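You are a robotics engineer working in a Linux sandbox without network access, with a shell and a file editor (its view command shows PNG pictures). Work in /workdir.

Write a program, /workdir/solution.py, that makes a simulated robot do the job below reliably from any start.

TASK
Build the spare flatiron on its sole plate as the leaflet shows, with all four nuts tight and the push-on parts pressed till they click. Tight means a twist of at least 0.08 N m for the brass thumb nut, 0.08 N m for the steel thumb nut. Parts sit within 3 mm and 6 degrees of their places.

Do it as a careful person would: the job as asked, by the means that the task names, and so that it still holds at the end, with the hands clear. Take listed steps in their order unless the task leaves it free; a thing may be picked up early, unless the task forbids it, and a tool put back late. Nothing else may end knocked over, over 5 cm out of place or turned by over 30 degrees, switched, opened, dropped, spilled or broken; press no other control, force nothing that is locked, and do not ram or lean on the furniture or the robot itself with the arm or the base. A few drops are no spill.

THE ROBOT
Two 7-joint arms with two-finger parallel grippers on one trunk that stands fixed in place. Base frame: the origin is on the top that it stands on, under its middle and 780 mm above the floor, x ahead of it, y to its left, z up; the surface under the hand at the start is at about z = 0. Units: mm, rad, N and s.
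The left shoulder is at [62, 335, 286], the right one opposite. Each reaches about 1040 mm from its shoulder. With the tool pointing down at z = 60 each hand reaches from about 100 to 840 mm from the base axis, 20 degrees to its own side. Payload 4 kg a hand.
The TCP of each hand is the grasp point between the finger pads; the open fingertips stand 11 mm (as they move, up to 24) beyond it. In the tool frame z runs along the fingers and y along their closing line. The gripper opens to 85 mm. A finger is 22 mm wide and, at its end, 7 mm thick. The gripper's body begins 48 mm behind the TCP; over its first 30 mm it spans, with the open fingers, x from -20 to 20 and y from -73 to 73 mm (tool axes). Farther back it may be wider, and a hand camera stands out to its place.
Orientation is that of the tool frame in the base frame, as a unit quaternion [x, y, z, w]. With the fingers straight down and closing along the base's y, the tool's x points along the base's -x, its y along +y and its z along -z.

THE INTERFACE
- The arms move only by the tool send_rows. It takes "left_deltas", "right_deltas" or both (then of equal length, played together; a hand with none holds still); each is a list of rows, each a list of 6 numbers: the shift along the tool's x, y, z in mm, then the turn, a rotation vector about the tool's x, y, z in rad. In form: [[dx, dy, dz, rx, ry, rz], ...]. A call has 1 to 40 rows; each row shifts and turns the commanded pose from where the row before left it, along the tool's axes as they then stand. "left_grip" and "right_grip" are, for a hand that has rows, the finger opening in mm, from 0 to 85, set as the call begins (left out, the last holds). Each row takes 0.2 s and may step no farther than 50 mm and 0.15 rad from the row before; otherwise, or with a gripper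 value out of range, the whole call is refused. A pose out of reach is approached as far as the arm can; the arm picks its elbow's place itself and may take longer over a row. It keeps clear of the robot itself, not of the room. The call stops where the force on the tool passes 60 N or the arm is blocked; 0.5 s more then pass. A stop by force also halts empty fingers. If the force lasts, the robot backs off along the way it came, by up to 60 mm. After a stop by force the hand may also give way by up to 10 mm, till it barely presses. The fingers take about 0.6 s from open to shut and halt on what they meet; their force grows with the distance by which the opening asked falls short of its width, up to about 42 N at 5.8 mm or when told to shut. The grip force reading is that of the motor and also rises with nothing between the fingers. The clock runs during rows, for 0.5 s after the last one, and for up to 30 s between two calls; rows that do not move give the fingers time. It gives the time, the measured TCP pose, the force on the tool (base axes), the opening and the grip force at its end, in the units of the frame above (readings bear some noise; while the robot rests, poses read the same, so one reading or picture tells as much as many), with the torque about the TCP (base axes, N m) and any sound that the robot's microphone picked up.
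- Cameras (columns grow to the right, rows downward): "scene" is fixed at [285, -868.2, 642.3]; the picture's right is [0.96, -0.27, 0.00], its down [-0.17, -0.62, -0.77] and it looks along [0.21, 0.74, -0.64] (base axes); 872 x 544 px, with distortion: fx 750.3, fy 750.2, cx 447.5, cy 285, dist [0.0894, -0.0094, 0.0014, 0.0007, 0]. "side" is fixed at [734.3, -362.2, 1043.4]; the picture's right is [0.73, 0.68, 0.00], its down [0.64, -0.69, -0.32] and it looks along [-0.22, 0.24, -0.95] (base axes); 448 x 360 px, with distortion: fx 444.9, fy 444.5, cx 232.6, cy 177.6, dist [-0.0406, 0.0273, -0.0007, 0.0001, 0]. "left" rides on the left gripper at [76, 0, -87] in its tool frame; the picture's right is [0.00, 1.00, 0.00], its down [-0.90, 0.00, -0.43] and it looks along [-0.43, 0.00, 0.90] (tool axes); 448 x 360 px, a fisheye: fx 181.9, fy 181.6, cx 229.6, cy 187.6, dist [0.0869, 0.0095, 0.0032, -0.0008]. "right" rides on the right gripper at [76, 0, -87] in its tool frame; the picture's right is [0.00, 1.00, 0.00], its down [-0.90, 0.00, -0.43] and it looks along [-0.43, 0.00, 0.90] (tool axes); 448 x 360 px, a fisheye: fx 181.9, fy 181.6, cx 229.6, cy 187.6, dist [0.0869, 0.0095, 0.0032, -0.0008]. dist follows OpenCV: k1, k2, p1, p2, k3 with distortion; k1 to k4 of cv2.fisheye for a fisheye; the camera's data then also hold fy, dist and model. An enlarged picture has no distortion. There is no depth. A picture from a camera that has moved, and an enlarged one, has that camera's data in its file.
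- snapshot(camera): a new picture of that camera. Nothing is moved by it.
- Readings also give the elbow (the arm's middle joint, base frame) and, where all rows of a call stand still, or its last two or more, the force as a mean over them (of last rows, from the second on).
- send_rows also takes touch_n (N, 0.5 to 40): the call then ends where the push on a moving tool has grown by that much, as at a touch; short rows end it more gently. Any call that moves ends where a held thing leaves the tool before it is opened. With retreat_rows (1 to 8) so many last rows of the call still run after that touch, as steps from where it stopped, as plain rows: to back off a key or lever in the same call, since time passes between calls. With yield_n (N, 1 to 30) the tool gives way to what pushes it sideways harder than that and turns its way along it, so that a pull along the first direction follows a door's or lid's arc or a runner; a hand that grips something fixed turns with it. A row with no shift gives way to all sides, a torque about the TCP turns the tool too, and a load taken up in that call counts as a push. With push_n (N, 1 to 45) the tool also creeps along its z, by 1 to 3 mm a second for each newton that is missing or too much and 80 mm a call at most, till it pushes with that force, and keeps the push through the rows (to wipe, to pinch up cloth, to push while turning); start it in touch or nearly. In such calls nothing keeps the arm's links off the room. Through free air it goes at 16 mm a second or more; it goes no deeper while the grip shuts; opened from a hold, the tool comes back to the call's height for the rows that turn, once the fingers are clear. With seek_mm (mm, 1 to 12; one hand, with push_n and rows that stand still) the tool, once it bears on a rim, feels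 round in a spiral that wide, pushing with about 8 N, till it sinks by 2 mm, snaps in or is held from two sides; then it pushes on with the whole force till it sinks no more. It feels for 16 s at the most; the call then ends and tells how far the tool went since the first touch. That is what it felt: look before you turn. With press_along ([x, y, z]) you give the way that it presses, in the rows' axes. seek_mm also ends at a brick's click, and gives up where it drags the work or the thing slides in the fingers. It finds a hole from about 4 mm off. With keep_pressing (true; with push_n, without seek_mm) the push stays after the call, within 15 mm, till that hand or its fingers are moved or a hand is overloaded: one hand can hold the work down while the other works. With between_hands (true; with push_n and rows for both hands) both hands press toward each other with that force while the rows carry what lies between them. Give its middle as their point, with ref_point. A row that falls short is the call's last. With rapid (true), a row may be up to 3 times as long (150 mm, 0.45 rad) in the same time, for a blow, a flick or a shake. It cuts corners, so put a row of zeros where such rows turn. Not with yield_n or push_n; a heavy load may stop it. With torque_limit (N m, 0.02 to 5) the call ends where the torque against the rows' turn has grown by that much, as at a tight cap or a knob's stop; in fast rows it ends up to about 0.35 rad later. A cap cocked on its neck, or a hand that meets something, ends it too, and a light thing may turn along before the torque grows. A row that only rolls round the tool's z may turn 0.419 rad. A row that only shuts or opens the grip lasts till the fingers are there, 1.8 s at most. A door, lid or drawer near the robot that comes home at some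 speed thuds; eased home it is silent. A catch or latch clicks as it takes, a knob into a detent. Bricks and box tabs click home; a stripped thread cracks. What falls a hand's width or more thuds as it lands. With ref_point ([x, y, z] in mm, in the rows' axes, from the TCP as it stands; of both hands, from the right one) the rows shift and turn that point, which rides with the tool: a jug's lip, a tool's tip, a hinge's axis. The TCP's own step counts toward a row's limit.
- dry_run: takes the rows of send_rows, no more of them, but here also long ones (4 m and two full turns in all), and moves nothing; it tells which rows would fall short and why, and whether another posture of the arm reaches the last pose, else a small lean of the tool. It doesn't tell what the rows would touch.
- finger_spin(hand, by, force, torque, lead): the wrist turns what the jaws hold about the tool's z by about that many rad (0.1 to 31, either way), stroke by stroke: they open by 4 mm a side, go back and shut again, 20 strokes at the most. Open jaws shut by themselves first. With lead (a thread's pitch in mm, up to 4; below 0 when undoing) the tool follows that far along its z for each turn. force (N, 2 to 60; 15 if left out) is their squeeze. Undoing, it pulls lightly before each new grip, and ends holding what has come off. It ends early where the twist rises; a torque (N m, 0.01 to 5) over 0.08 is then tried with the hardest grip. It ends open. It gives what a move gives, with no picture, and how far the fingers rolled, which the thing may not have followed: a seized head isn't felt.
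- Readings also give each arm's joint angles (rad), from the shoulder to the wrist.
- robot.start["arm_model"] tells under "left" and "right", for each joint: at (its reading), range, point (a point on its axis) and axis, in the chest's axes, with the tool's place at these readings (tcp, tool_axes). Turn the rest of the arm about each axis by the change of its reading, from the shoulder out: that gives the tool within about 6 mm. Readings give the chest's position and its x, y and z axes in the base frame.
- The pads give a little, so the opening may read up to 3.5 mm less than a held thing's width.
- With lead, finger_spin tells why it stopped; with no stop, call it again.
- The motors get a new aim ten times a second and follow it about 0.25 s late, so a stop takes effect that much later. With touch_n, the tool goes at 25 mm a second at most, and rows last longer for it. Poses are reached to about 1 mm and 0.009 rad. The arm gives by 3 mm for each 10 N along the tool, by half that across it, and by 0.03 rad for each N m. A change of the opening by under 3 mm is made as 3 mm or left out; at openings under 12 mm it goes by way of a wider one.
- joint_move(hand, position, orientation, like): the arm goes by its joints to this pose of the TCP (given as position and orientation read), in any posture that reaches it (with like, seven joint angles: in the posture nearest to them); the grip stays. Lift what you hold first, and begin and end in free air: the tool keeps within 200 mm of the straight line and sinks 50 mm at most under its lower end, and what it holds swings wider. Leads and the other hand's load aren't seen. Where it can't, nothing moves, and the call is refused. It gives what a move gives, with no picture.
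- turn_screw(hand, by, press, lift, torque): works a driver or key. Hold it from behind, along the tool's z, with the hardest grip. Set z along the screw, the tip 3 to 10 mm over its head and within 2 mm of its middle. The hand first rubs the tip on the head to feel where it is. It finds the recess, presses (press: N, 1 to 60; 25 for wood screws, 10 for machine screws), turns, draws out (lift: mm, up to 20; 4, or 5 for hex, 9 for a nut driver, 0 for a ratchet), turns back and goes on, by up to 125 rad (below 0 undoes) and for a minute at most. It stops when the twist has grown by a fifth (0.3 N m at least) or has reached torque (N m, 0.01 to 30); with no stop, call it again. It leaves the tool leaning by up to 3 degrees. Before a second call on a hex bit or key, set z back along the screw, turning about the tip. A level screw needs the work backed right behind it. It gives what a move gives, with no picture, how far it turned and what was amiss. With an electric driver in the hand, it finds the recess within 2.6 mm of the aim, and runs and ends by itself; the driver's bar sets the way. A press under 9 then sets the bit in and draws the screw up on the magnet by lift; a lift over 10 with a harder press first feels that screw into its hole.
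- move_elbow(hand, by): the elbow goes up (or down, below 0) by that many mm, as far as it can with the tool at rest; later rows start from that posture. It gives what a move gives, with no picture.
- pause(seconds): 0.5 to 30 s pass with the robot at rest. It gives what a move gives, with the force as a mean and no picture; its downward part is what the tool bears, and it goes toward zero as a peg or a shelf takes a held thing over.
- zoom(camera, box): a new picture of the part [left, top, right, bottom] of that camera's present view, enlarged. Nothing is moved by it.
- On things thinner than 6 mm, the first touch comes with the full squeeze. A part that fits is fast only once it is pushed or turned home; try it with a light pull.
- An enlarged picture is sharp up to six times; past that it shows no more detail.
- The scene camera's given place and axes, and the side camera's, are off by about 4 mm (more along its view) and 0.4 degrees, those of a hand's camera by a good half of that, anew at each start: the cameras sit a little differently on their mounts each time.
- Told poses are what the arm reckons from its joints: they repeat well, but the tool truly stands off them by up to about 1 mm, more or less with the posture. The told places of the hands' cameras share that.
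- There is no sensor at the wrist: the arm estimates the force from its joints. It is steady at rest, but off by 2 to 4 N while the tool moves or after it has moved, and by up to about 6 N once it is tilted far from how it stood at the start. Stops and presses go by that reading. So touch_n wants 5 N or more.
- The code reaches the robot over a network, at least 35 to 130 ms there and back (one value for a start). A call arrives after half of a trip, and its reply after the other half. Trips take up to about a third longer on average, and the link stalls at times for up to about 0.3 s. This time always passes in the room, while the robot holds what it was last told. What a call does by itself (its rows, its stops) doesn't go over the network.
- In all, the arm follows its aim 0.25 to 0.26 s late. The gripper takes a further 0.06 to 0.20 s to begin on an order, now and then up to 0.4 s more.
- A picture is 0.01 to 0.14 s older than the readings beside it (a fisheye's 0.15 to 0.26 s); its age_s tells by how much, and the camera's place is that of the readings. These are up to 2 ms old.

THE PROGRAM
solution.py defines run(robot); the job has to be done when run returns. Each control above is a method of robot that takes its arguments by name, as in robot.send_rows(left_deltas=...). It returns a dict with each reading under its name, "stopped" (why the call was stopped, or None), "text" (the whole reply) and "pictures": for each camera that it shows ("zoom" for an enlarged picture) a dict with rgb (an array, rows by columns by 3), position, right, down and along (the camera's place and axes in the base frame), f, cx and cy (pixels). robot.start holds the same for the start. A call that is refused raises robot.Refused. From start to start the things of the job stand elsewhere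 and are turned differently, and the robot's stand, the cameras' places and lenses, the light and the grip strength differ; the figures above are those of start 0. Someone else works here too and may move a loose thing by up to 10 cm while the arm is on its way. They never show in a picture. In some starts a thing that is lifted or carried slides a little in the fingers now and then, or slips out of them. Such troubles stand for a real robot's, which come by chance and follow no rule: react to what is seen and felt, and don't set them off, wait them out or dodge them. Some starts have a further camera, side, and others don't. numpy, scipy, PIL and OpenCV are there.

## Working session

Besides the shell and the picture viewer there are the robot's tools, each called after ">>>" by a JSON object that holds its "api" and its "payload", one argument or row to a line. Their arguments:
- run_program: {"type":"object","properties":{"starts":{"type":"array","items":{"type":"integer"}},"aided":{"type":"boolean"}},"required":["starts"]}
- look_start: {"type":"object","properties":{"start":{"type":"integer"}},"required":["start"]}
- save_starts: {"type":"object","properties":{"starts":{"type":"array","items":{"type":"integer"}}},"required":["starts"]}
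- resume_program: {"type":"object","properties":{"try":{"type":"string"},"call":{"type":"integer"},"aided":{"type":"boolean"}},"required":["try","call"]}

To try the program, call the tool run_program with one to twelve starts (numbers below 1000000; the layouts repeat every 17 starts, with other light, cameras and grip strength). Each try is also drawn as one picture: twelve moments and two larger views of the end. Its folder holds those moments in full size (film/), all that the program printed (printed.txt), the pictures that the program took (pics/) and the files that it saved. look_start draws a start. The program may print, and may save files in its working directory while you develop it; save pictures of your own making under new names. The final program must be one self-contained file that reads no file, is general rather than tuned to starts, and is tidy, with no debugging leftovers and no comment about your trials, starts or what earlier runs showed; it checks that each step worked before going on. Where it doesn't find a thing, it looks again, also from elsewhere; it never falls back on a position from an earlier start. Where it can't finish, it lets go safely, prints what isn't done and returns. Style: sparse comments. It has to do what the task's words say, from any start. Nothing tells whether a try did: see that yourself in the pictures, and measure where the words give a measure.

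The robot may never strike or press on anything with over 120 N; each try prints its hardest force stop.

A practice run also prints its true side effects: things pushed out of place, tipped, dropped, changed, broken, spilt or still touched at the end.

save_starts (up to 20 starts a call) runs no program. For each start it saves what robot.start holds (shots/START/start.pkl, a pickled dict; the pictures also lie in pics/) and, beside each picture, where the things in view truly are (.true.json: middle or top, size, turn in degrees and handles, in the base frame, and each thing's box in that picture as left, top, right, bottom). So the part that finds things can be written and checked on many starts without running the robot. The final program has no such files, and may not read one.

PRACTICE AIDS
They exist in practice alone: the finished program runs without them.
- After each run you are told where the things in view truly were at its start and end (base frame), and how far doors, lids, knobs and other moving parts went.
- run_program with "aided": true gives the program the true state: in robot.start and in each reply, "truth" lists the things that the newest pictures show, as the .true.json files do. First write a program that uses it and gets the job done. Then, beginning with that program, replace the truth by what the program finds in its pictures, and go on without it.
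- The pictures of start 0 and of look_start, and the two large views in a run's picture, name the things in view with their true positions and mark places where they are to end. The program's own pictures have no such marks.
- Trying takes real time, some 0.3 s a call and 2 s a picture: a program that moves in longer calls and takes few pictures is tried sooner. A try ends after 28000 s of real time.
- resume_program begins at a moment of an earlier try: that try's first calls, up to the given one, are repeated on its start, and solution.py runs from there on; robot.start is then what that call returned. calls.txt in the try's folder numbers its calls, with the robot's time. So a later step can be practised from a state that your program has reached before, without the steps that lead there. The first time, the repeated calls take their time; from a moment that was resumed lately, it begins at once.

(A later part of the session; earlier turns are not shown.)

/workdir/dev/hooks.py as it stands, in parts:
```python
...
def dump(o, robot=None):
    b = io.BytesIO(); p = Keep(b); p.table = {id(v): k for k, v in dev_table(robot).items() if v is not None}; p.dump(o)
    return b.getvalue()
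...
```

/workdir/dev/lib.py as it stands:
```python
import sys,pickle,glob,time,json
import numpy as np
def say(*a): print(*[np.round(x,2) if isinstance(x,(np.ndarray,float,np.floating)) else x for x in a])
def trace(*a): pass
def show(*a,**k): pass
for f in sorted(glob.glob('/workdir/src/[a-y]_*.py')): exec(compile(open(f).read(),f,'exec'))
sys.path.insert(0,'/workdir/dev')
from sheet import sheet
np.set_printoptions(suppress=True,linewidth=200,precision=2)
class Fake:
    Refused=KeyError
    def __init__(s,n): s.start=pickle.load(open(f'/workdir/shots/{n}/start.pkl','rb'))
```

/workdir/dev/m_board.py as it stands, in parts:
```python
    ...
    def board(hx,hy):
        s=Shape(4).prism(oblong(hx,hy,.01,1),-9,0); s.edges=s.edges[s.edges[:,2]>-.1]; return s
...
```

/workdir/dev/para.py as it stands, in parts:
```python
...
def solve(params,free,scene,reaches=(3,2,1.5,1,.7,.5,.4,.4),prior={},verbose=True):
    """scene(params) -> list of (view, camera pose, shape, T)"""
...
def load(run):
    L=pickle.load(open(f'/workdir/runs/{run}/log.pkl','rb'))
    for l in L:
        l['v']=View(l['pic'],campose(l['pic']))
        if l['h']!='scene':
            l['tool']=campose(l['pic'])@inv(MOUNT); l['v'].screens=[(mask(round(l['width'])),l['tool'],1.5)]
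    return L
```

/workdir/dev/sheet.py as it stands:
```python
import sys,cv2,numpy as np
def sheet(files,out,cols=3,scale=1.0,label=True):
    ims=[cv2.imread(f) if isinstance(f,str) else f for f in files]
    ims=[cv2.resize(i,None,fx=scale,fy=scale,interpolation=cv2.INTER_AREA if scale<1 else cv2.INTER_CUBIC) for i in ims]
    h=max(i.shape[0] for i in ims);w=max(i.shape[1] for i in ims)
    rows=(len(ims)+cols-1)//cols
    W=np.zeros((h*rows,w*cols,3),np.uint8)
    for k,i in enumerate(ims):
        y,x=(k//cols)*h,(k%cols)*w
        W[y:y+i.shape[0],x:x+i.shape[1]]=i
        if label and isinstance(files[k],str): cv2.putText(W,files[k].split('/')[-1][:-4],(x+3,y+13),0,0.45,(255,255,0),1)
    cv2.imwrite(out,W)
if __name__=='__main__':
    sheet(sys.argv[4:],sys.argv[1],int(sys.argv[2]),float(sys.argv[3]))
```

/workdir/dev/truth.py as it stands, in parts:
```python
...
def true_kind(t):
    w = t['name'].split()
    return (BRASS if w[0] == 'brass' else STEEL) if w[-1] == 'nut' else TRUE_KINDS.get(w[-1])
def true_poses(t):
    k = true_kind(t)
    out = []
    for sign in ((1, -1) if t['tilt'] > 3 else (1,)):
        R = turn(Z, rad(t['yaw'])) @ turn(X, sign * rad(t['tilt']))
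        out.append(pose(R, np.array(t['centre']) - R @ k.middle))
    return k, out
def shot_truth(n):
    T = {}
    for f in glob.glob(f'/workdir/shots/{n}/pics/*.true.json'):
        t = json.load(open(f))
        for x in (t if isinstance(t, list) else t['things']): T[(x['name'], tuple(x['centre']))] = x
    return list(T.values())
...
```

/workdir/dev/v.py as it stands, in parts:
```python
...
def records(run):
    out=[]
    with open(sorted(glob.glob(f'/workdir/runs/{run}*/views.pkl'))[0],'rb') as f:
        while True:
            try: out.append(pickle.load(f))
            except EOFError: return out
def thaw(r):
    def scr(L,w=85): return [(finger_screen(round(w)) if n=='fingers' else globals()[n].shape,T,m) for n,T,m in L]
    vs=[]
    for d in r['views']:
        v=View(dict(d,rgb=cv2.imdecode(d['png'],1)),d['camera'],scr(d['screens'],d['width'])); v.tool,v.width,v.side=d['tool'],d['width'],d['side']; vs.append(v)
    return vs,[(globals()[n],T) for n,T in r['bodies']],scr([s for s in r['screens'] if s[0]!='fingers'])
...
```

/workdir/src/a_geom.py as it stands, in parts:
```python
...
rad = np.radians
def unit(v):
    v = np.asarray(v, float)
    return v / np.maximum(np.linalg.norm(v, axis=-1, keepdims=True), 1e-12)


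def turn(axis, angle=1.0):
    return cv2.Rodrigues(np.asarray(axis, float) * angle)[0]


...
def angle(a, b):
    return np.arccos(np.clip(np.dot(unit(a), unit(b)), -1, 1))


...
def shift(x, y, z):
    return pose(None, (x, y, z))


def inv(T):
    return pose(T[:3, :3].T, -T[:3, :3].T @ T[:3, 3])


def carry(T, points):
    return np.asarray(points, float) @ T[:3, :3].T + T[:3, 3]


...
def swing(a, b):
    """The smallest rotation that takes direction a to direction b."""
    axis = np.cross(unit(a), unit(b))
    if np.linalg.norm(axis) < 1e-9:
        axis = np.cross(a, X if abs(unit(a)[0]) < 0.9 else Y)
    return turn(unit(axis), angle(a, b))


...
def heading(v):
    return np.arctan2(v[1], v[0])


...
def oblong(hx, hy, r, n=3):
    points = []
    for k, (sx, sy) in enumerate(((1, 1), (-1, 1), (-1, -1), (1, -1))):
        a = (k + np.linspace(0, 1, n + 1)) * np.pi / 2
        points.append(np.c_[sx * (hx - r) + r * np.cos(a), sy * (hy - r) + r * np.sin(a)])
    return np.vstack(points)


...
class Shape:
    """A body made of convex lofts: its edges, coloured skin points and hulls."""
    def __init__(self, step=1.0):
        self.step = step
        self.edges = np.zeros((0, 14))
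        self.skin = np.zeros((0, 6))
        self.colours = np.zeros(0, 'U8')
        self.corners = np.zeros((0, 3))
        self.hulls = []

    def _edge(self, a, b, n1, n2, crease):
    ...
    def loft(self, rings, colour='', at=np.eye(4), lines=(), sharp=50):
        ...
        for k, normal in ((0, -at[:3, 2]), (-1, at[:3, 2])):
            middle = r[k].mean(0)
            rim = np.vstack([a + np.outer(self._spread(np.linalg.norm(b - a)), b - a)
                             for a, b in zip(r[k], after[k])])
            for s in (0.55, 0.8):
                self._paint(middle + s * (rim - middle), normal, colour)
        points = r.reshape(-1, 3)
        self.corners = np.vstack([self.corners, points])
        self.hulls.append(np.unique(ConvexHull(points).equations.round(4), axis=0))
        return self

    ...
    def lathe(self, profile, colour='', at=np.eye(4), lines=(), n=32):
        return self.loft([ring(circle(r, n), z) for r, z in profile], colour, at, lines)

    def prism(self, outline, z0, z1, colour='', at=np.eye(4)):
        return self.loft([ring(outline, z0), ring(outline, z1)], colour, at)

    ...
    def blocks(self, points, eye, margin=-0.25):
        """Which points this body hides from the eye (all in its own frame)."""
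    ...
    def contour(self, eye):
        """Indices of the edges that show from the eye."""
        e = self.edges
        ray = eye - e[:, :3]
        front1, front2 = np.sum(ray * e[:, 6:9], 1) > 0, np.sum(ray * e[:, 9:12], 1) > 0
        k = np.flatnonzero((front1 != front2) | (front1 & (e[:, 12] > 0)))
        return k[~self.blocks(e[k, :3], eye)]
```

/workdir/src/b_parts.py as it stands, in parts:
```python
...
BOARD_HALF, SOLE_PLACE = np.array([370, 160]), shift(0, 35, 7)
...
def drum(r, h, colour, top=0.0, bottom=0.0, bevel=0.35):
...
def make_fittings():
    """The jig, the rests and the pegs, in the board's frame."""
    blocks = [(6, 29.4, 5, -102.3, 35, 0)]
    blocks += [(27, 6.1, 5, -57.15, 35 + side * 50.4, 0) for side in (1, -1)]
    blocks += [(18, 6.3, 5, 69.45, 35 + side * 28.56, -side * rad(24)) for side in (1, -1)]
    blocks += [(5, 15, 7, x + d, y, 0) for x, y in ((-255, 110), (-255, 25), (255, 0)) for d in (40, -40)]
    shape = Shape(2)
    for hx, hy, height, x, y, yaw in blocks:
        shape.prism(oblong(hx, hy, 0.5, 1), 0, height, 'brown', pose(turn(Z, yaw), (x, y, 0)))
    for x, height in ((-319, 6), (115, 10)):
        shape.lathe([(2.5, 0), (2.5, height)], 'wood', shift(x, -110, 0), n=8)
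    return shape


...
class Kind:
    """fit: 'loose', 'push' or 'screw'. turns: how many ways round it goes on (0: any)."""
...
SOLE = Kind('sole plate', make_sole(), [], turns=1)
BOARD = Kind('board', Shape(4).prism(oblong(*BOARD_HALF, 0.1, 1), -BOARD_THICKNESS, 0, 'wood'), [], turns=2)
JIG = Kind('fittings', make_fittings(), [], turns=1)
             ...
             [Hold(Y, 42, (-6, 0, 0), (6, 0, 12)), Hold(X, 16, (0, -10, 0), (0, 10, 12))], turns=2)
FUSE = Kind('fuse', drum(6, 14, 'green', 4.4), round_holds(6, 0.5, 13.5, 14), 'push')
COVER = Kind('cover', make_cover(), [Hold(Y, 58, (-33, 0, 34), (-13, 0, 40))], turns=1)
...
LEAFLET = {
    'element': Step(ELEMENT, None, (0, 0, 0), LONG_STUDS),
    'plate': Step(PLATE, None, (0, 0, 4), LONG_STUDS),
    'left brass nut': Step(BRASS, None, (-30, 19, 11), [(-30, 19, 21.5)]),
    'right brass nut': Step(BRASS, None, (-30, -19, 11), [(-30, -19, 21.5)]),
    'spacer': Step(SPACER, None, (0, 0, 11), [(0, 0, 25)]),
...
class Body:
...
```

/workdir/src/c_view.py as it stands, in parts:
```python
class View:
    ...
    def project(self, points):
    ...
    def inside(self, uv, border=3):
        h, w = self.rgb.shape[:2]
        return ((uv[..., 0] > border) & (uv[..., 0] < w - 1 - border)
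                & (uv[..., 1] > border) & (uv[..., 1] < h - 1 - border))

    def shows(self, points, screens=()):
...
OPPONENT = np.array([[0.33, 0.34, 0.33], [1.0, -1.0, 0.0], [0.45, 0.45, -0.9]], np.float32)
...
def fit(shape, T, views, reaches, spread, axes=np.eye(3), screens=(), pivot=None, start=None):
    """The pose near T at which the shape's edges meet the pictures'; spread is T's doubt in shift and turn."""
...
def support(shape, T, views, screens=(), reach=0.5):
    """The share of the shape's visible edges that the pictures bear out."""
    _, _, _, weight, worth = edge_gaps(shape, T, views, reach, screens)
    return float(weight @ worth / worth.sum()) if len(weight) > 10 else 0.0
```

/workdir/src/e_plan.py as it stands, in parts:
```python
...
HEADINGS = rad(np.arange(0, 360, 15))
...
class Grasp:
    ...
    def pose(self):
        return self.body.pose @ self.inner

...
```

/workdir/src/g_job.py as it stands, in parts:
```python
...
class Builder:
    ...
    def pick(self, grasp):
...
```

View /workdir/runs/019_start0/film.png

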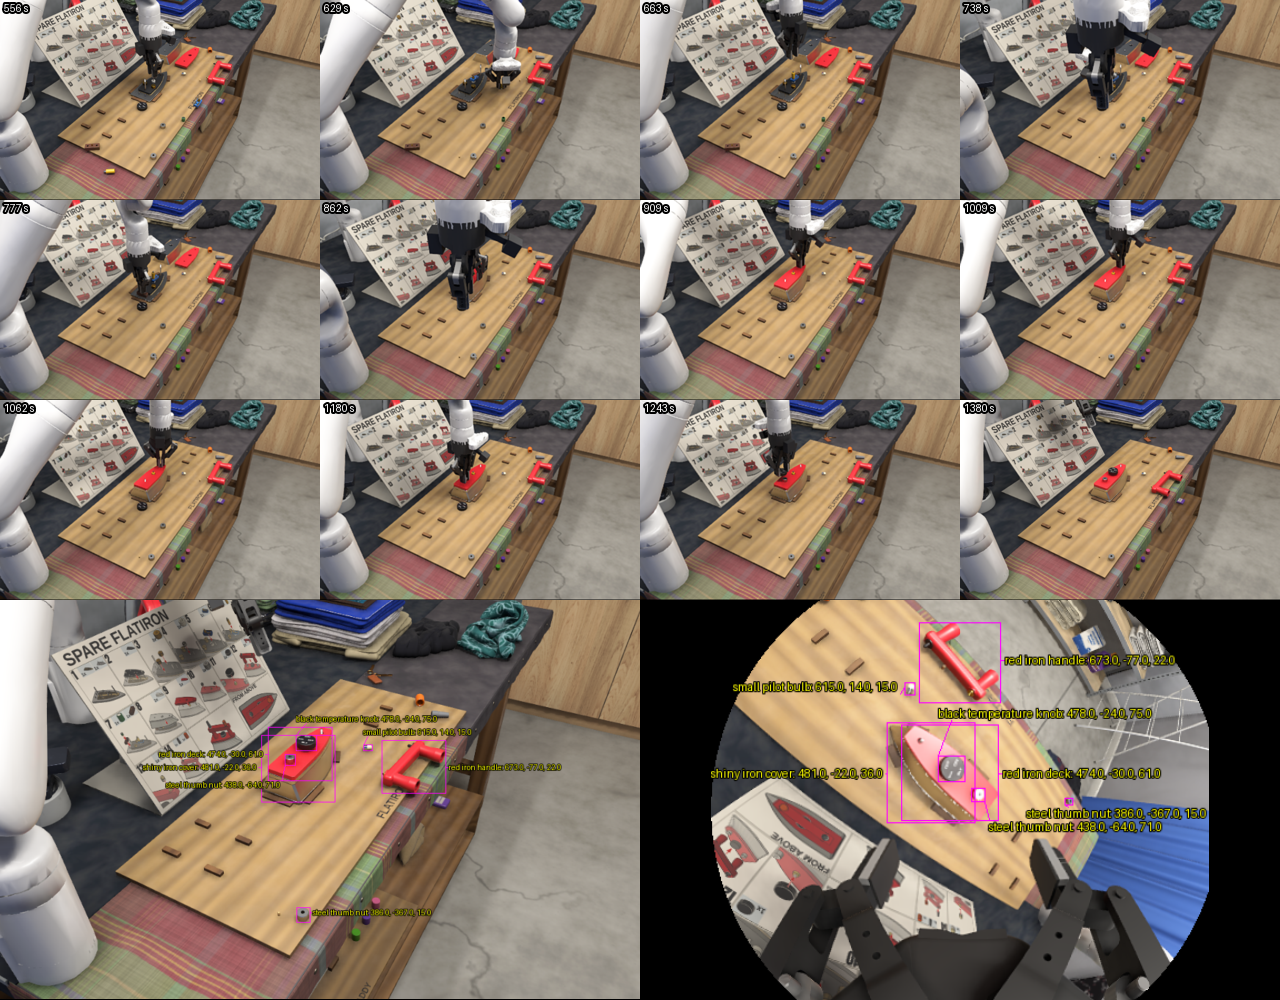

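```bash
cd /workdir && grep -n "^80[0-3] \|^79[89] " runs/019_start0/trace.txt | cut -c1-330; grep "^76[2-4] " runs/017_start0/trace.txt | cut -c1-260; wc -l runs/019_start0/calls.txt; sed -n '540,552p;798,803p' runs/019_start0/calls.txt | cut -c1-160; sed -n '540,552p' runs/017_start0/calls.txt | cut -c1-160; grep "^54[3-9] " runs/017_start0/trace.txt | cut -c1-200
```

```text
46:798 1364.1 real 1686 cpu 4 send_rows {'right_deltas': '2 rows', 'right_grip': 36.4} -> None [711.7, -67.7, 52.0] [-1.2, 1.6, -2.3] 36.4 [0.679, 1.1, 0.056, 1.096, 0.791, 0.934, -1.82] [354.9, -99.0, 477.0] {}
47:799 1366.0 real 1688 cpu 4 send_rows {'right_deltas': '5 rows', 'touch_n': 8} -> None [723.9, -77.1, 32.7] [0.0, 2.0, -0.3] 36.4 [0.66, 1.141, 0.065, 1.068, 0.794, 0.911, -1.812] [366.1, -100.0, 460.9] {}
48:800 1366.9 real 1691 cpu 4 send_rows {'right_deltas': '1 rows', 'right_grip': 0.0} -> None [723.9, -77.1, 32.9] [0.0, 2.3, 0.1] 26.9 [0.66, 1.141, 0.065, 1.068, 0.794, 0.911, -1.812] [366.1, -100.0, 460.9] {}
49:801 1366.9 real 1692 cpu 4 dry_run {'right_deltas': '14 rows'} -> None None None None None None {'every row is in reach': ''}
50:802 1369.1 real 1699 cpu 4 send_rows {'right_deltas': '22 rows'} -> stopped in row 8 (right hand): the held thing left the tool; the commanded pose is now the measured one [618.3, -138.3, 58.3] [-1.8, -0.6, 0.5] 0.0 [0.215, 0.838, -0.291, 1.503, 0.506, 0.703, -1.567] [365.2, -269.0, 569.1] {}
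51:803 1371.2 real 1701 cpu 4 send_rows {'right_deltas': '3 rows', 'right_grip': 85.0} -> None [617.9, -138.3, 170.8] [-0.3, 2.6, 0.1] 85.1 [0.183, 0.682, -0.347, 1.396, 0.408, 0.949, -1.456] [320.0, -286.9, 614.1] {}
762 1281.1 real 2378 cpu 17 send_rows {'right_deltas': '1 rows', 'right_grip': 0.0} -> None [725.2, -78.4, 32.3] [-0.5, 0.9, 0.0] 26.9 [0.641, 1.145, 0.028, 1.061, 0.826, 0.927, 1.321] [370.9, -105.0, 460.1] {}
763 1281.1 real 2378 cpu 17 dry_run {'right_deltas': '14 rows'} -> None None None None None None {'every row is in reach': ''}
764 1286.8 real 2386 cpu 17 send_rows {'right_deltas': '25 rows'} -> None [587.7, 140.2, 47.9] [1.2, -0.5, -0.8] 26.9 [-0.019, 1.316, -0.925, 1.332, 0.042, 0.414, 1.34] [465.9, -346.1, 397.0] {}
809 runs/019_start0/calls.txt
540 870.9 s send_rows
541 871.0 s dry_run
542 874.3 s send_rows
543 874.4 s zoom
544 876.0 s send_rows
545 876.0 s zoom
546 877.5 s send_rows
547 879.3 s send_rows
548 880.4 s send_rows
549 880.5 s dry_run
550 881.8 s send_rows
551 881.9 s zoom
552 883.6 s send_rows
798 1364.1 s send_rows
799 1366.0 s send_rows
800 1366.9 s send_rows
801 1367.0 s dry_run
802 1369.1 s send_rows
803 1371.2 s send_rows
540 869.1 s send_rows
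541 869.2 s dry_run
542 872.5 s send_rows
543 872.6 s zoom
544 874.1 s send_rows
545 874.2 s zoom
546 875.7 s send_rows
547 877.5 s send_rows
548 878.6 s send_rows
549 878.7 s dry_run
550 882.9 s send_rows
551 883.0 s zoom
552 884.8 s send_rows
543 872.5 real 1374 cpu 9 zoom {'camera': 'right', 'box': [206, 112, 247, 154]} -> None None None None None None {}
544 874.1 real 1375 cpu 10 send_rows {'right_deltas': '5 rows'} -> None [392.0, -367.2, 65.3] [-0.5, 2.5, 0.0] 26.9 [-0.356, 0.515, -0.319, 2.196, 0.342, 0.475, -0.489] [249.8, -406.9, 653.1] {}
545 874.1 real 1376 cpu 10 zoom {'camera': 'right', 'box': [207, 180, 247, 219]} -> None None None None None None {}
546 875.7 real 1378 cpu 10 send_rows {'right_deltas': '2 rows', 'right_grip': 27.0} -> None [392.4, -365.8, 60.5] [-1.4, 1.2, -0.1] 26.9 [-0.346, 0.527, -0.309, 2.197, 0.347, 0.461, -0.497] [256.0, -4
547 877.5 real 1379 cpu 10 send_rows {'right_deltas': '6 rows', 'touch_n': 8} -> None [392.1, -365.9, 35.2] [0.5, 0.3, 1.7] 26.9 [-0.286, 0.588, -0.243, 2.217, 0.389, 0.377, -0.541] [280.8, -400.9, 63
548 878.6 real 1382 cpu 10 send_rows {'right_deltas': '1 rows', 'right_grip': 0.0} -> None [392.0, -365.9, 35.3] [0.2, 0.4, 2.1] 16.0 [-0.284, 0.588, -0.241, 2.217, 0.386, 0.377, -0.546] [280.8, -400.
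549 878.6 real 1383 cpu 10 dry_run {'right_deltas': '14 rows'} -> None None None None None None {'every row is in reach': ''}
```

View /workdir/pics/s.png

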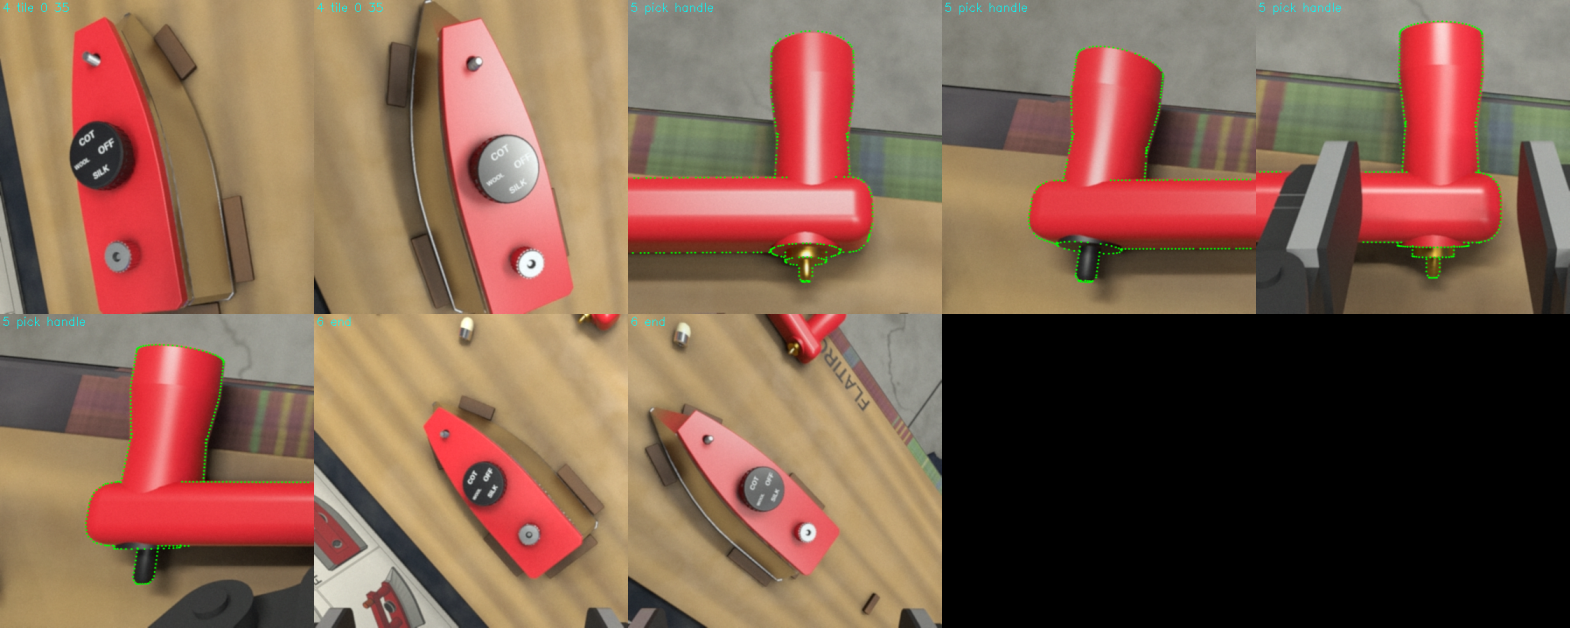

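```bash
cd /workdir
cat > dev/m_rests.py <<'E'
exec(open('/workdir/dev/v.py').read())
exec(open('/workdir/dev/para.py').read().split('def solve')[1].join(['def solve','']).split('from functools')[0])
R=records('019'); V=[v for r in R[:5] for v in thaw(r)[0]]; cams=[v.camera for v in V]
B=fit(BOARD.shape,pose(turn(Z,rad(45)),(477,-25,16))@inv(SOLE_PLACE),V,(4,3,2,1,1),[3,3,1,1e-4,1e-4,.01]); B=fit(JIG.shape,B,V,(3,2,1,1),[1,1,1,1e-4,1e-4,.002]); print(B[:3,3])
def one(mk,P0,x,y):
    Vs=[(v,C) for v,C in zip(V,cams) if v.inside(v.project(carry(B,(x,y,0))),20)]
    p=solve(dict(P0,x=x,y=y),list(P0)+['x','y'],lambda p:[(v,C,mk(p),B@shift(p['x'],p['y'],0)) for v,C in Vs],(4,3,2,1.5,1,1,.8))
for x,y in ((-295,110),(-215,110),(-295,25),(-215,25),(215,0),(295,0)):
    one(lambda p:Shape(1.5).prism(oblong(p['hx'],p['hy'],.5,1),0,p['h']),dict(hx=5,hy=15,h=7),x,y)
for x,h in ((-319,6),(115,10)):
    one(lambda p:Shape(.7).lathe([(p['r'],0),(p['r'],p['h'])]),dict(r=2.5,h=h),x,-110)
E
python3 dev/m_rests.py
cat > dev/data.py <<'E'
exec(open('/workdir/dev/v.py').read()); exec(open('/workdir/dev/truth.py').read())
STARTS=(0,2,4,5,6,7,8,10,11,13,14,15)
def survey_data(n):
    V=[v for r in records(f'018_start{n}/../018_start{n}') for v in thaw(r)[0]]
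    B0=pickle.load(open(f'/workdir/runs/018_start{n}/truth.pkl','rb'))[1]@shift(0,-7.5,0)
    return V,fit(BOARD.shape,B0,V,(4,3,2,1,1),[3,3,.3,1e-4,1e-4,.01])
E
cat > /tmp/c1.py <<'E'
exec(open('/workdir/dev/data.py').read())
out={}
for n in STARTS:
    V,B=survey_data(n)
    G=carry(B,[(x,y,0) for x in range(-360,361,12) for y in range(-150,151,12)]); W=[]
    for v in V:
        uv=v.project(G); W.append(np.median(v.pick(v.rgb,uv[v.inside(uv)]),0))
    W=np.array(W); wood=np.median(W,0); print(n,wood,W[:,1].round().astype(int))
    for t in shot_truth(n):
        k,Ts=true_poses(t)
        if 3<t['tilt']<85 or t['tilt']>95: continue
        F=[fit(k.shape,T,V,(2,1.5,1,1),[1,1,1,.03,.03,.03]) for T in Ts]; T=max(F,key=lambda T:support(k.shape,T,V))
        P=carry(T,k.shape.skin[:,:3]); N=k.shape.skin[:,3:]@T[:3,:3].T
        C=np.full((len(V),len(P),3),np.nan)
        for i,v in enumerate(V):
            ok=v.inside(v.project(P))&(np.sum(N*unit(v.eye-P),1)>.4)&(N[:,2]>.5)
            if ok.any(): ok[ok]=~k.shape.blocks(k.shape.skin[ok,:3],carry(inv(T),v.eye))
            if ok.any(): C[i,ok]=v.pick(v.rgb,v.project(P[ok]))/wood
        lum=np.nan_to_num(C.sum(-1),nan=99); D=C[lum.argmin(0),np.arange(len(P))]
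        for c in set(k.shape.colours):
            m=(k.shape.colours==c)&(lum.min(0)<99)
            if m.sum()>12: out.setdefault((k.name,str(c)),[]).append(D[m][np.random.randint(0,m.sum(),40)])
pickle.dump(out,open('/tmp/col.pkl','wb'))
for k,L in sorted(out.items()):
    C=np.vstack(L)*[.80,.66,.44]; h=cv2.cvtColor(C[None].astype('f4'),cv2.COLOR_RGB2HSV)[0]; H=(h[:,0]+60)%360-60
    print(f'{k[0][:12]:12s} {k[1]:6s}',len(L),'H',np.percentile(H,[10,50,90]).round(),'S',np.percentile(h[:,1],[10,50,90]),'V',np.percentile(h[:,2],[10,50,90]))
E
python3 /tmp/c1.py
```

```text
[501.   -50.01   8.91]
hx=4.96(0.04) hy=15.50(0.08) h=7.84(0.13) x=-296.85(0.04) y=109.15(0.08) | rms 0.245 support 0.68
hx=4.81(0.03) hy=13.92(0.08) h=5.70(0.13) x=-218.49(0.04) y=110.36(0.09) | rms 0.17 support 0.74
hx=4.96(0.03) hy=15.67(0.06) h=6.24(0.09) x=-297.09(0.03) y=24.40(0.06) | rms 0.242 support 0.71
hx=3.68(0.05) hy=13.64(0.08) h=5.89(0.19) x=-216.94(0.05) y=24.74(0.08) | rms 0.199 support 0.54
hx=5.11(0.04) hy=14.52(0.09) h=3.28(0.13) x=213.64(0.05) y=-0.48(0.09) | rms 0.235 support 0.54
hx=3.72(0.06) hy=13.76(0.08) h=7.77(0.20) x=291.52(0.06) y=-0.10(0.08) | rms 0.182 support 0.52
r=1.51(0.05) h=5.72(0.16) x=-318.91(0.07) y=-110.35(0.07) | rms 0.26 support 0.53
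r=2.33(0.04) h=8.47(0.14) x=115.60(0.06) y=-109.84(0.06) | rms 0.259 support 0.54
0 [194.   158.   116.25] [170 195 202 154 155 195 154 171 149 133 171 157 159 170 139 147]
2 [223.5 176.  133.5] [149 192 215 176 184 183 187 171 176 159 188 184 152 168 162 161]
4 [130.    98.25  67.5 ] [ 98  96 121  90 106 129  94 109 100  93 115  99  96 110  88  87]
5 [194.   157.75 117.  ] [157 157 194 157 157 186 160 163 161 143 175 158 150 187 142 145]
6 [205.   170.75 131.  ] [173 185 212 165 164 186 168 175 163 157 184 155 209 206 159 168]
7 [196.5 170.  130.5] [188 168 191 170 170 196 156 187 152 162 187 160 174 172 158 156]
8 [251.5 210.5 153.5] [207 224 224 213 210 215 214 181 218 181 221 211 182 174 170 175]
10 [185.  145.  106.5] [140 145 180 152 146 186 142 155 144 135 164 145 129 153 126 138]
11 [188.   148.75 106.5 ] [132 138 164 161 150 173 154 171 138 140 172 148 141 163 136 137]
13 [190.5 155.  108.5] [155 154 179 153 155 186 137 167 155 146 176 144 155 169 136 133]
14 [229.5 181.  132.5] [171 200 211 186 189 204 185 188 163 177 201 173 155 167 149 159]
15 [197.5 160.  111. ] [166 154 184 161 164 206 148 177 159 156 174 176 150 155 130 143]
brass nut    brass  24 H [39. 43. 47.] S [0.57 0.73 0.8 ] V [0.51 0.68 0.94]
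bulb         metal  12 H [26. 43. 67.] S [0.12 0.27 0.48] V [0.42 0.56 0.88]
bulb         white  12 H [40. 56. 73.] S [0.12 0.22 0.44] V [0.56 0.89 1.08]
cover        metal  12 H [ 56.  71. 100.] S [0.07 0.09 0.12] V [0.41 0.49 0.64]
deck         red    12 H [-1.  0.  2.] S [0.61 0.67 0.73] V [0.85 1.   1.06]
fuse         green  12 H [ 77. 108. 123.] S [0.14 0.33 0.49] V [0.41 0.56 0.67]
handle       black  12 H [15. 36. 54.] S [0.13 0.22 0.42] V [0.18 0.28 0.51]
handle       brass  12 H [28. 37. 46.] S [0.48 0.76 0.87] V [0.39 0.55 0.82]
handle       red    12 H [-1.  1.  3.] S [0.57 0.68 0.78] V [0.81 0.96 1.05]
heating elem beige  12 H [40. 46. 55.] S [0.29 0.37 0.48] V [0.49 0.79 0.95]
knob         black  10 H [35. 49. 80.] S [0.05 0.11 0.31] V [0.19 0.24 0.52]
pressure pla black  12 H [ 50.  68. 109.] S [0.05 0.08 0.11] V [0.26 0.3  0.33]
spacer       white  12 H [46. 61. 86.] S [0.09 0.13 0.2 ] V [0.67 0.92 1.06]
spindle      metal  10 H [10. 39. 52.] S [0.15 0.38 0.49] V [0.36 0.51 0.72]
spindle      yellow 10 H [37. 47. 55.] S [0.47 0.7  0.84] V [0.48 0.85 0.99]
steel nut    metal  24 H [44. 59. 93.] S [0.09 0.12 0.21] V [0.5  0.68 1.  ]
terminal blo brass  11 H [28. 37. 42.] S [0.4 0.6 0.8] V [0.42 0.59 0.8 ]
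terminal blo brown  11 H [21. 24. 27.] S [0.35 0.43 0.54] V [0.34 0.56 0.68]
thermostat   blue   10 H [ 42.  97. 212.] S [0.18 0.41 0.59] V [0.59 0.72 0.85]
thermostat   brass  10 H [39. 43. 57.] S [0.25 0.55 0.74] V [0.59 0.71 0.9 ]
```

```bash
cd /workdir && python3 - <<'E'
s=open('src/b_parts.py').read()
s=s.replace("[(5, 15, 7, x + d, y, 0) for x, y in ((-255, 110), (-255, 25), (255, 0)) for d in (40, -40)]","[(5, 15, 7, x + d, y, 0) for x, y in ((-257.5, 110), (-257.5, 25), (253, 0)) for d in (39.5, -39.5)]")
s=s.replace("""    for x, height in ((-319, 6), (115, 10)):
        shape.lathe([(2.5, 0), (2.5, height)], 'wood', shift(x, -110, 0), n=8)""","""    for x, r, height in ((-319, 1.7, 6), (115.5, 2.5, 9)):
        shape.lathe([(r, 0), (r, height)], 'wood', shift(x, -110, 0), n=8)""")
s=s.replace("FUSE = Kind('fuse', drum(6, 14, 'green', 4.4),","FUSE = Kind('fuse', drum(6, 13.6, 'green', bottom=2.6).lathe([(4.4, 12), (4.4, 14)], 'metal'),")
open('src/b_parts.py','w').write(s)
E
cat > src/f_find.py <<'E'


# Colours as they show when the board's wood shows as given here, and how far their lightness strays.
PAINTS = {'wood': (0.815, 0.66, 0.485, 0.3), 'red': (0.97, 0.32, 0.35, 0.4), 'brass': (0.69, 0.54, 0.2, 0.5),
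          'yellow': (0.87, 0.72, 0.27, 0.4), 'brown': (0.55, 0.39, 0.31, 0.35), 'beige': (0.85, 0.77, 0.59, 0.35),
          'white': (0.95, 0.93, 0.85, 0.3), 'metal': (0.64, 0.62, 0.58, 0.6), 'black': (0.24, 0.24, 0.24, 0.45),
          'green': (0.28, 0.55, 0.3, 0.45), 'blue': (0.3, 0.47, 0.8, 0.45), 'orange': (0.93, 0.5, 0.18, 0.4),
          'grey': (0.48, 0.48, 0.48, 0.35)}
REGION = np.array([[-450, -225], [450, 180]])


def tint(rgb):
    """Lightness and two measures of hue."""
    return np.log(np.asarray(rgb, np.float32) + 0.08) @ OPPONENT.T


def likeness(tints, colour):
    light, *hue = tint(PAINTS[colour][:3])
    share = np.clip(tints[..., 1:] @ hue / (np.dot(hue, hue) + 1e-6), 0.6, 1.3)
    off = np.square(tints[..., 1:] - share[..., None] * hue).sum(-1) / (0.13 + 0.1 * np.linalg.norm(hue)) ** 2
    return 1 / (1 + off + np.square((tints[..., 0] - light) / PAINTS[colour][3]) / 2)


def balance(views, board):
    """Gains that bring the board's wood to its known colour."""
    points = carry(board, np.mgrid[-360:361:8, -150:151:8, 0:1].reshape(3, -1).T)
    seen = np.vstack([view.pick(view.rgb, view.project(points))[view.inside(view.project(points))] for view in views])
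    return PAINTS['wood'][:3] / np.median(seen[woody(seen[None])[0]], 0)


def woody(rgb):
    hue, saturation, _ = cv2.split(cv2.cvtColor(rgb.astype(np.float32) / 255, cv2.COLOR_RGB2HSV))
    return (hue > 20) & (hue < 55) & (saturation > 0.25) & (saturation < 0.7)


def skin_in_sight(shape, eye):
    skin = shape.skin
    k = np.flatnonzero(np.sum(unit(eye - skin[:, :3]) * skin[:, 3:], 1) > 0.4)
    return k[~shape.blocks(skin[k, :3], eye)]


def thinned(k, most):
    return k[np.linspace(0, len(k) - 1, min(most, len(k))).astype(int)]


def colour_match(shape, T, views, screens=()):
    """How like its colours the shape's skin looks, each point in the view that suits it best."""
    best = np.full(len(shape.skin), np.nan)
    for view in views:
        k = skin_in_sight(shape, carry(inv(T), view.eye))
        k = k[view.shows(carry(T, shape.skin[k, :3]), screens)]
        for colour in set(shape.colours[k]):
            same = k[shape.colours[k] == colour]
            tints = tint(view.pick(view.rgb, view.project(carry(T, shape.skin[same, :3]))) * view.gains)
            best[same] = np.fmax(best[same], likeness(tints, colour))
    return float(np.nanmean(best)) if np.isfinite(best).any() else 0.0


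@lru_cache(None)
def rests(kind):
    """The turns in which a part lies steadily on something level."""
    corners = kind.shape.corners - kind.shape.skin[:, :3].mean(0)
    downs = np.unique(ConvexHull(corners).equations[:, :3].round(3), axis=0)
    if kind.turns == 0:
        downs = np.c_[np.hypot(*downs[:, :2].T), 0 * downs[:, 0], downs[:, 2]]
    found = []
    for down in sorted(unit(downs), key=lambda d: (corners @ d).max()):
        R = swing(down, -Z)
        ways = (0, np.pi) if kind.turns == 0 else HEADINGS[::3]
        nearby = np.array([(np.sin(0.2) * np.cos(a), np.sin(0.2) * np.sin(a), -np.cos(0.2)) for a in ways]) @ R
        if (corners @ nearby.T).max(0).min() > (corners @ down).max() - 0.2 and all(angle(R[2], F[2]) > 0.4 for F in found):
            found.append(R)
    return found


class Stencil:
    """The level edges and the skin of a resting part as seen from above, round a point well inside its colour."""

    def __init__(self, kind, R):
        shape, eye = kind.shape, kind.middle + 1e4 * R[2]
        k = shape.contour(eye)
        edges = shape.edges[k[np.abs(shape.edges[k, 3:6] @ R[2]) < 0.5]]
        points = edges[:, :3] @ R.T
        chosen = [0]
        while len(chosen) < 36:
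            chosen.append(np.linalg.norm(points[:, None, :2] - points[chosen, :2], axis=-1).min(1).argmax())
        k = skin_in_sight(shape, eye)
        self.colour = max(set(shape.colours[k]), key=list(shape.colours[k]).count)
        skin = shape.skin[k[shape.colours[k] == self.colour], :3] @ R.T
        inner = np.linalg.norm(skin[:, None, :2] - points[:, :2], axis=-1).min(1)
        anchor = skin[np.argmax(np.minimum(inner, 8) - 0.05 * np.linalg.norm(skin - skin.mean(0), axis=1))]
        self.origin = np.r_[anchor[:2], (shape.corners @ R[2]).min()]
        self.height = anchor[2] - self.origin[2]
        self.points, self.skin = points[chosen] - self.origin, thinned(skin, 12) - self.origin
        self.ways = heading((edges[chosen, 3:6] @ R.T).T) + np.pi / 2
        self.span = np.linalg.norm(self.points[:, :2], axis=1).max()
        self.round = kind.turns == 0 and abs(R[2, 2]) > 0.9


class Sweep:
    """Edge directions and the least glaring colour that the views show, at each point of a grid over the board."""

    def __init__(self, views, frame, low, high, cell):
        self.frame, self.low, self.cell = frame, np.array(low, float), np.array([cell, cell, 2 * cell])
        xs, ys, zs = (np.arange(a, b, s) for a, b, s in zip(low, high, self.cell))
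        self.plane = np.stack(np.meshgrid(xs, ys, [0.0], indexing='ij'), -1)[:, :, 0]
        size = len(zs), len(xs), len(ys)
        self.edges, count = np.zeros(size + (2,), np.float32), np.zeros(size + (1,), np.float32)
        self.tints = np.full(size + (3,), 9, np.float32)
        for view in views:
            image = tint(cv2.GaussianBlur(view.rgb * view.gains, (0, 0), cell / 1.5))
            for k, z in enumerate(zs):
                i, j = 8 * np.argwhere(view.shows(carry(frame, self.plane[::8, ::8] + z * Z).reshape(-1, 3))
                                       .reshape(self.plane[::8, ::8].shape[:2])).T
                if len(i) < 4:
                    continue
                box = k, slice(max(0, i.min() - 8), i.max() + 8), slice(max(0, j.min() - 8), j.max() + 8)
                uv = view.project(carry(frame, self.plane[box[1:]] + z * Z))
                tints, seen = view.pick(image, uv), view.inside(uv)[..., None]
                gx, gy = (cv2.Sobel(tints, -1, a, b, scale=1 / 8) for a, b in ((0, 1), (1, 0)))
                xx, yy, xy = (cv2.GaussianBlur(g.sum(-1), (0, 0), 0.7) for g in (gx * gx, gy * gy, gx * gy))
                self.edges[box] += seen * np.stack([xx - yy, 2 * xy], -1) / (xx + yy + 0.04 ** 2)[..., None]
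                count[box] += seen
                self.tints[box] = np.where(seen & (tints[..., :1] < self.tints[box][..., :1]), tints, self.tints[box])
        self.edges /= np.maximum(count, 1.5)

    def floors(self, bodies):
        """For each cell, the layer at which the table or the bodies on it end."""
        floor = np.zeros(self.plane.shape[:2], np.uint8)
        for body in bodies:
            corners = (carry(inv(self.frame) @ body.pose, body.shape.corners) - self.low) / self.cell
            for piece in np.split(corners, body.shape.ends[:-1]):
                mask = cv2.fillConvexPoly(0 * floor, cv2.convexHull(piece[:, 1::-1].round().astype(np.int32)), 1)
                floor = np.maximum(floor, mask * np.uint8(np.clip(round(piece[:, 2].max()), 0, 255)))
        return floor

    def find(self, kind, floor, most):
        """The likeliest poses of such a part, resting on the floor or near its steps."""
        found = []
        for R in rests(kind):
            stencil = Stencil(kind, R)
            paint = likeness(self.tints, stencil.colour).astype(np.float32)
            side = 2 * int(0.7 * stencil.span / self.cell[0]) + 1
            layers = np.arange(len(paint))[:, None, None]
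            free = (layers >= floor) & (layers <= np.minimum(cv2.dilate(floor, np.ones((side, side))), floor + 12 / self.cell[2]))
            top = np.minimum(layers.ravel() + int(round(stencil.height / self.cell[2])), len(paint) - 1)
            busy = [cv2.blur(np.abs(self.edges[k]).sum(-1), (side, side)) for k in top]
            hope = (paint[top] * np.minimum(busy, 0.3) * free).ravel()
            n = 1 if stencil.round else int(np.pi * stencil.span / self.cell[0] / 1.2)
            cells = np.flatnonzero(hope > 0.02)
            cells = cells[np.argsort(-hope[cells])[:200000 // n]]
            strides = np.array([paint.shape[2], 1, paint[0].size])
            scores = []
            for yaw in np.arange(n) * 2 * np.pi / n:
                edge, skin = (cells[:, None] + np.round(p @ turn(Z, -yaw) / self.cell).astype(int) @ strides
                              for p in (stencil.points, stencil.skin))
                ways = np.c_[np.cos(2 * (stencil.ways + yaw)), np.sin(2 * (stencil.ways + yaw))].astype(np.float32)
                outline = self.edges.reshape(-1, 2).take(edge, 0, mode='clip').reshape(len(cells), -1) @ ways.ravel() / len(ways)
                scores.append(outline * (0.3 + paint.take(skin, mode='clip').mean(1)))
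            scores = np.array(scores)
            places = np.c_[np.unravel_index(cells, paint.shape)][:, [1, 2, 0]] * self.cell + self.low
            for _ in range(most if len(cells) else 0):
                a, k = np.unravel_index(scores.argmax(), scores.shape)
                T = self.frame @ pose(turn(Z, a * 2 * np.pi / n), places[k]) @ pose(R, -stencil.origin)
                found.append((scores[a, k], T))
                scores[:, np.linalg.norm(places[:, :2] - places[k, :2], axis=1) < stencil.span] = -1
        return sorted(found, key=lambda f: -f[0])
E
python3 - <<'E'
s=open('/workdir/src/a_geom.py').read()
s=s.replace("        self.hulls = []\n","        self.hulls, self.ends = [], []\n")
s=s.replace("        self.hulls.append(np.unique(","        self.ends.append(len(self.corners))\n        self.hulls.append(np.unique(")
open('/workdir/src/a_geom.py','w').write(s)
E
cat > /tmp/f1.py <<'E'
exec(open('/workdir/dev/data.py').read())
KINDS=list(dict.fromkeys(s.kind for s in LEAFLET.values()))
for k in KINDS: print(k.name,[R[2].round(2) for R in rests(k)])
for n in map(int,sys.argv[1:]):
    V,B=survey_data(n); g=balance(V,B)
    for v in V: v.gains=g
    t=time.time(); big=Sweep(V,B,(*REGION[0],-9),(*REGION[1],90),3); small=Sweep(V,B,(*REGION[0],-9),(*REGION[1],48),1.5); print(n,'sweeps',time.time()-t)
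    bodies=[Body(BOARD,B),Body(JIG,B)]; tr=shot_truth(n)
    for k in [SOLE]+KINDS:
        S=big if k.radius>40 else small; t=time.time(); F=S.find(k,S.floors(bodies),3)
        tc=np.array([x['centre'] for x in tr if true_kind(x) is k]).reshape(-1,3)
        print(f'{k.name[:10]:10s} {time.time()-t:.1f}s',' '.join(f"{s:.2f}{'*' if len(tc) and np.linalg.norm(tc-carry(T,k.middle),axis=1).min()<6 else ''}" for s,T in F[:8]))
E
python3 /tmp/f1.py 6 10
```

```text
heating element [array([0., 0., 1.]), array([-0.,  0., -1.]), array([-0.08,  1.  , -0.  ]), array([-0.08, -1.  , -0.  ])]
pressure plate [array([0., 0., 1.]), array([-0.,  0., -1.]), array([-0.08,  1.  , -0.  ]), array([-0.08, -1.  , -0.  ])]
brass nut [array([-0.,  0., -1.]), array([0., 0., 1.]), array([-1.,  0.,  0.])]
spacer [array([-0.,  0., -1.]), array([0., 0., 1.]), array([-1.,  0.,  0.])]
thermostat [array([0., 0., 1.]), array([ 0.  ,  0.79, -0.61]), array([-0.  , -0.79, -0.61]), array([-0.36,  0.  , -0.93]), array([0., 1., 0.]), array([ 0., -1.,  0.]), array([ 0.72,  0.  , -0.69]), array([1., 0., 0.]), array([-1.,  0.,  0.])]
spindle [array([-1.,  0.,  0.]), array([0., 0., 1.]), array([-0.,  0., -1.])]
terminal block [array([0., 0., 1.]), array([1., 0., 0.]), array([-1.,  0.,  0.]), array([ 0.7 ,  0.  , -0.71]), array([-0.7 ,  0.  , -0.71]), array([ 0.24,  0.24, -0.94]), array([ 0.24, -0.24, -0.94]), array([-0.24,  0.24, -0.94]), array([-0.24, -0.24, -0.94]), array([0., 1., 0.]), array([ 0., -1.,  0.])]
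fuse [array([-0.,  0., -1.]), array([-1.,  0.,  0.]), array([0., 0., 1.])]
cover [array([-0.,  0., -1.]), array([0., 0., 1.]), array([-0.06,  0.93, -0.36]), array([-0.06, -0.93, -0.36]), array([ 1. ,  0. , -0.1])]
deck [array([0., 0., 1.]), array([-0.,  0., -1.]), array([-0.06,  1.  , -0.  ]), array([-0.06, -1.  , -0.  ])]
steel nut [array([-0.,  0., -1.]), array([0., 0., 1.]), array([-1.,  0.,  0.])]
knob [array([0., 0., 1.]), array([-0.,  0., -1.]), array([-1.,  0.,  0.])]
handle [array([ 0.  ,  1.  , -0.02]), array([ 0.  , -1.  , -0.02]), array([-0.02,  0.  , -1.  ]), array([0., 0., 1.])]
bulb [array([-1.  ,  0.  , -0.01]), array([0., 0., 1.]), array([-0.32,  0.  , -0.95])]
cord sleeve [array([-1.  ,  0.  , -0.09]), array([0., 0., 1.]), array([-0.,  0., -1.])]
lamp cap [array([-1.,  0.,  0.]), array([0., 0., 1.]), array([-0.,  0., -1.])]
6 sweeps 3.942440986633301
sole plate 0.5s 0.66 0.62 0.59 0.52 0.52 0.47 0.46 0.46
heating el 0.4s 1.02* 0.91* 0.70 0.66 0.63 0.62 0.62 0.57
pressure p 0.4s 1.08* 0.96* 0.68 0.68 0.64 0.63 0.60 0.56
brass nut  1.2s 0.94* 0.93* 0.91* 0.91* 0.67* 0.67* 0.43 0.43
spacer     1.0s 0.81* 0.80* 0.65 0.65 0.56 0.56 0.46* 0.37
thermostat 2.7s 0.49* 0.42 0.40 0.40 0.38 0.38 0.37 0.33
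spindle    0.9s 0.74* 0.45 0.40 0.39 0.37 0.35 0.34 0.28
terminal b 3.4s 0.82* 0.76* 0.76 0.76 0.74 0.72 0.71 0.71*
fuse       0.9s 0.60* 0.36* 0.36 0.35 0.34 0.32 0.31 0.27
cover      0.7s 0.45 0.42 0.41 0.41 0.39 0.39 0.36 0.36
deck       0.5s 1.13 1.05* 0.51 0.45 0.45 0.43 0.43 0.37
steel nut  1.1s 1.02* 0.98* 0.97* 0.92* 0.65* 0.65* 0.51 0.48
knob       0.8s 0.96* 0.91* 0.44 0.44 0.44 0.43 0.40 0.36
handle     0.6s 0.84* 0.72* 0.48 0.42 0.39 0.36 0.33 0.32
bulb       1.2s 0.85 0.78 0.57 0.57 0.56 0.49 0.48 0.45
cord sleev 0.8s 0.58 0.57 0.53 0.52 0.41 0.40 0.39 0.37
lamp cap   1.4s 0.71 0.50 0.38 0.32 0.30 0.27 0.25 0.24
10 sweeps 3.4552667140960693
sole plate 0.4s 0.63 0.56 0.52 0.51 0.48 0.48 0.46 0.46
heating el 0.3s 1.00* 0.88* 0.76 0.72 0.64 0.61 0.59 0.55
pressure p 0.3s 1.05* 0.93* 0.69 0.68 0.64 0.62 0.61 0.54
brass nut  0.9s 0.97* 0.97* 0.77* 0.75* 0.70* 0.59* 0.53 0.52
spacer     0.8s 0.87* 0.85* 0.75 0.72 0.50 0.50 0.48 0.47*
thermostat 2.6s 0.77* 0.50* 0.45 0.42* 0.38 0.38 0.35* 0.35
spindle    0.9s 0.42 0.39 0.38 0.36 0.35 0.35 0.30 0.29
terminal b 3.1s 0.78 0.76 0.72 0.69 0.69 0.65 0.62 0.59*
fuse       0.9s 0.57* 0.54* 0.36 0.36* 0.35 0.33 0.33 0.30
cover      0.6s 0.43 0.42 0.42 0.41 0.37 0.37 0.37 0.34
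deck       0.3s 1.17* 1.07* 0.74 0.73 0.52 0.48 0.47 0.45
steel nut  0.9s 0.95* 0.92* 0.90* 0.81* 0.68 0.67* 0.67* 0.63
knob       0.9s 0.95* 0.91* 0.43 0.42 0.42 0.39 0.39 0.37
handle     0.4s 0.88* 0.41 0.41 0.37 0.35 0.31* 0.30 0.29
bulb       0.7s 0.79 0.77 0.67 0.64 0.62 0.56 0.50 0.45
cord sleev 1.0s 0.55 0.54 0.52 0.41 0.39 0.39 0.38 0.37
lamp cap   0.7s 0.76 0.49 0.35 0.29 0.28 0.26 0.26 0.26
```

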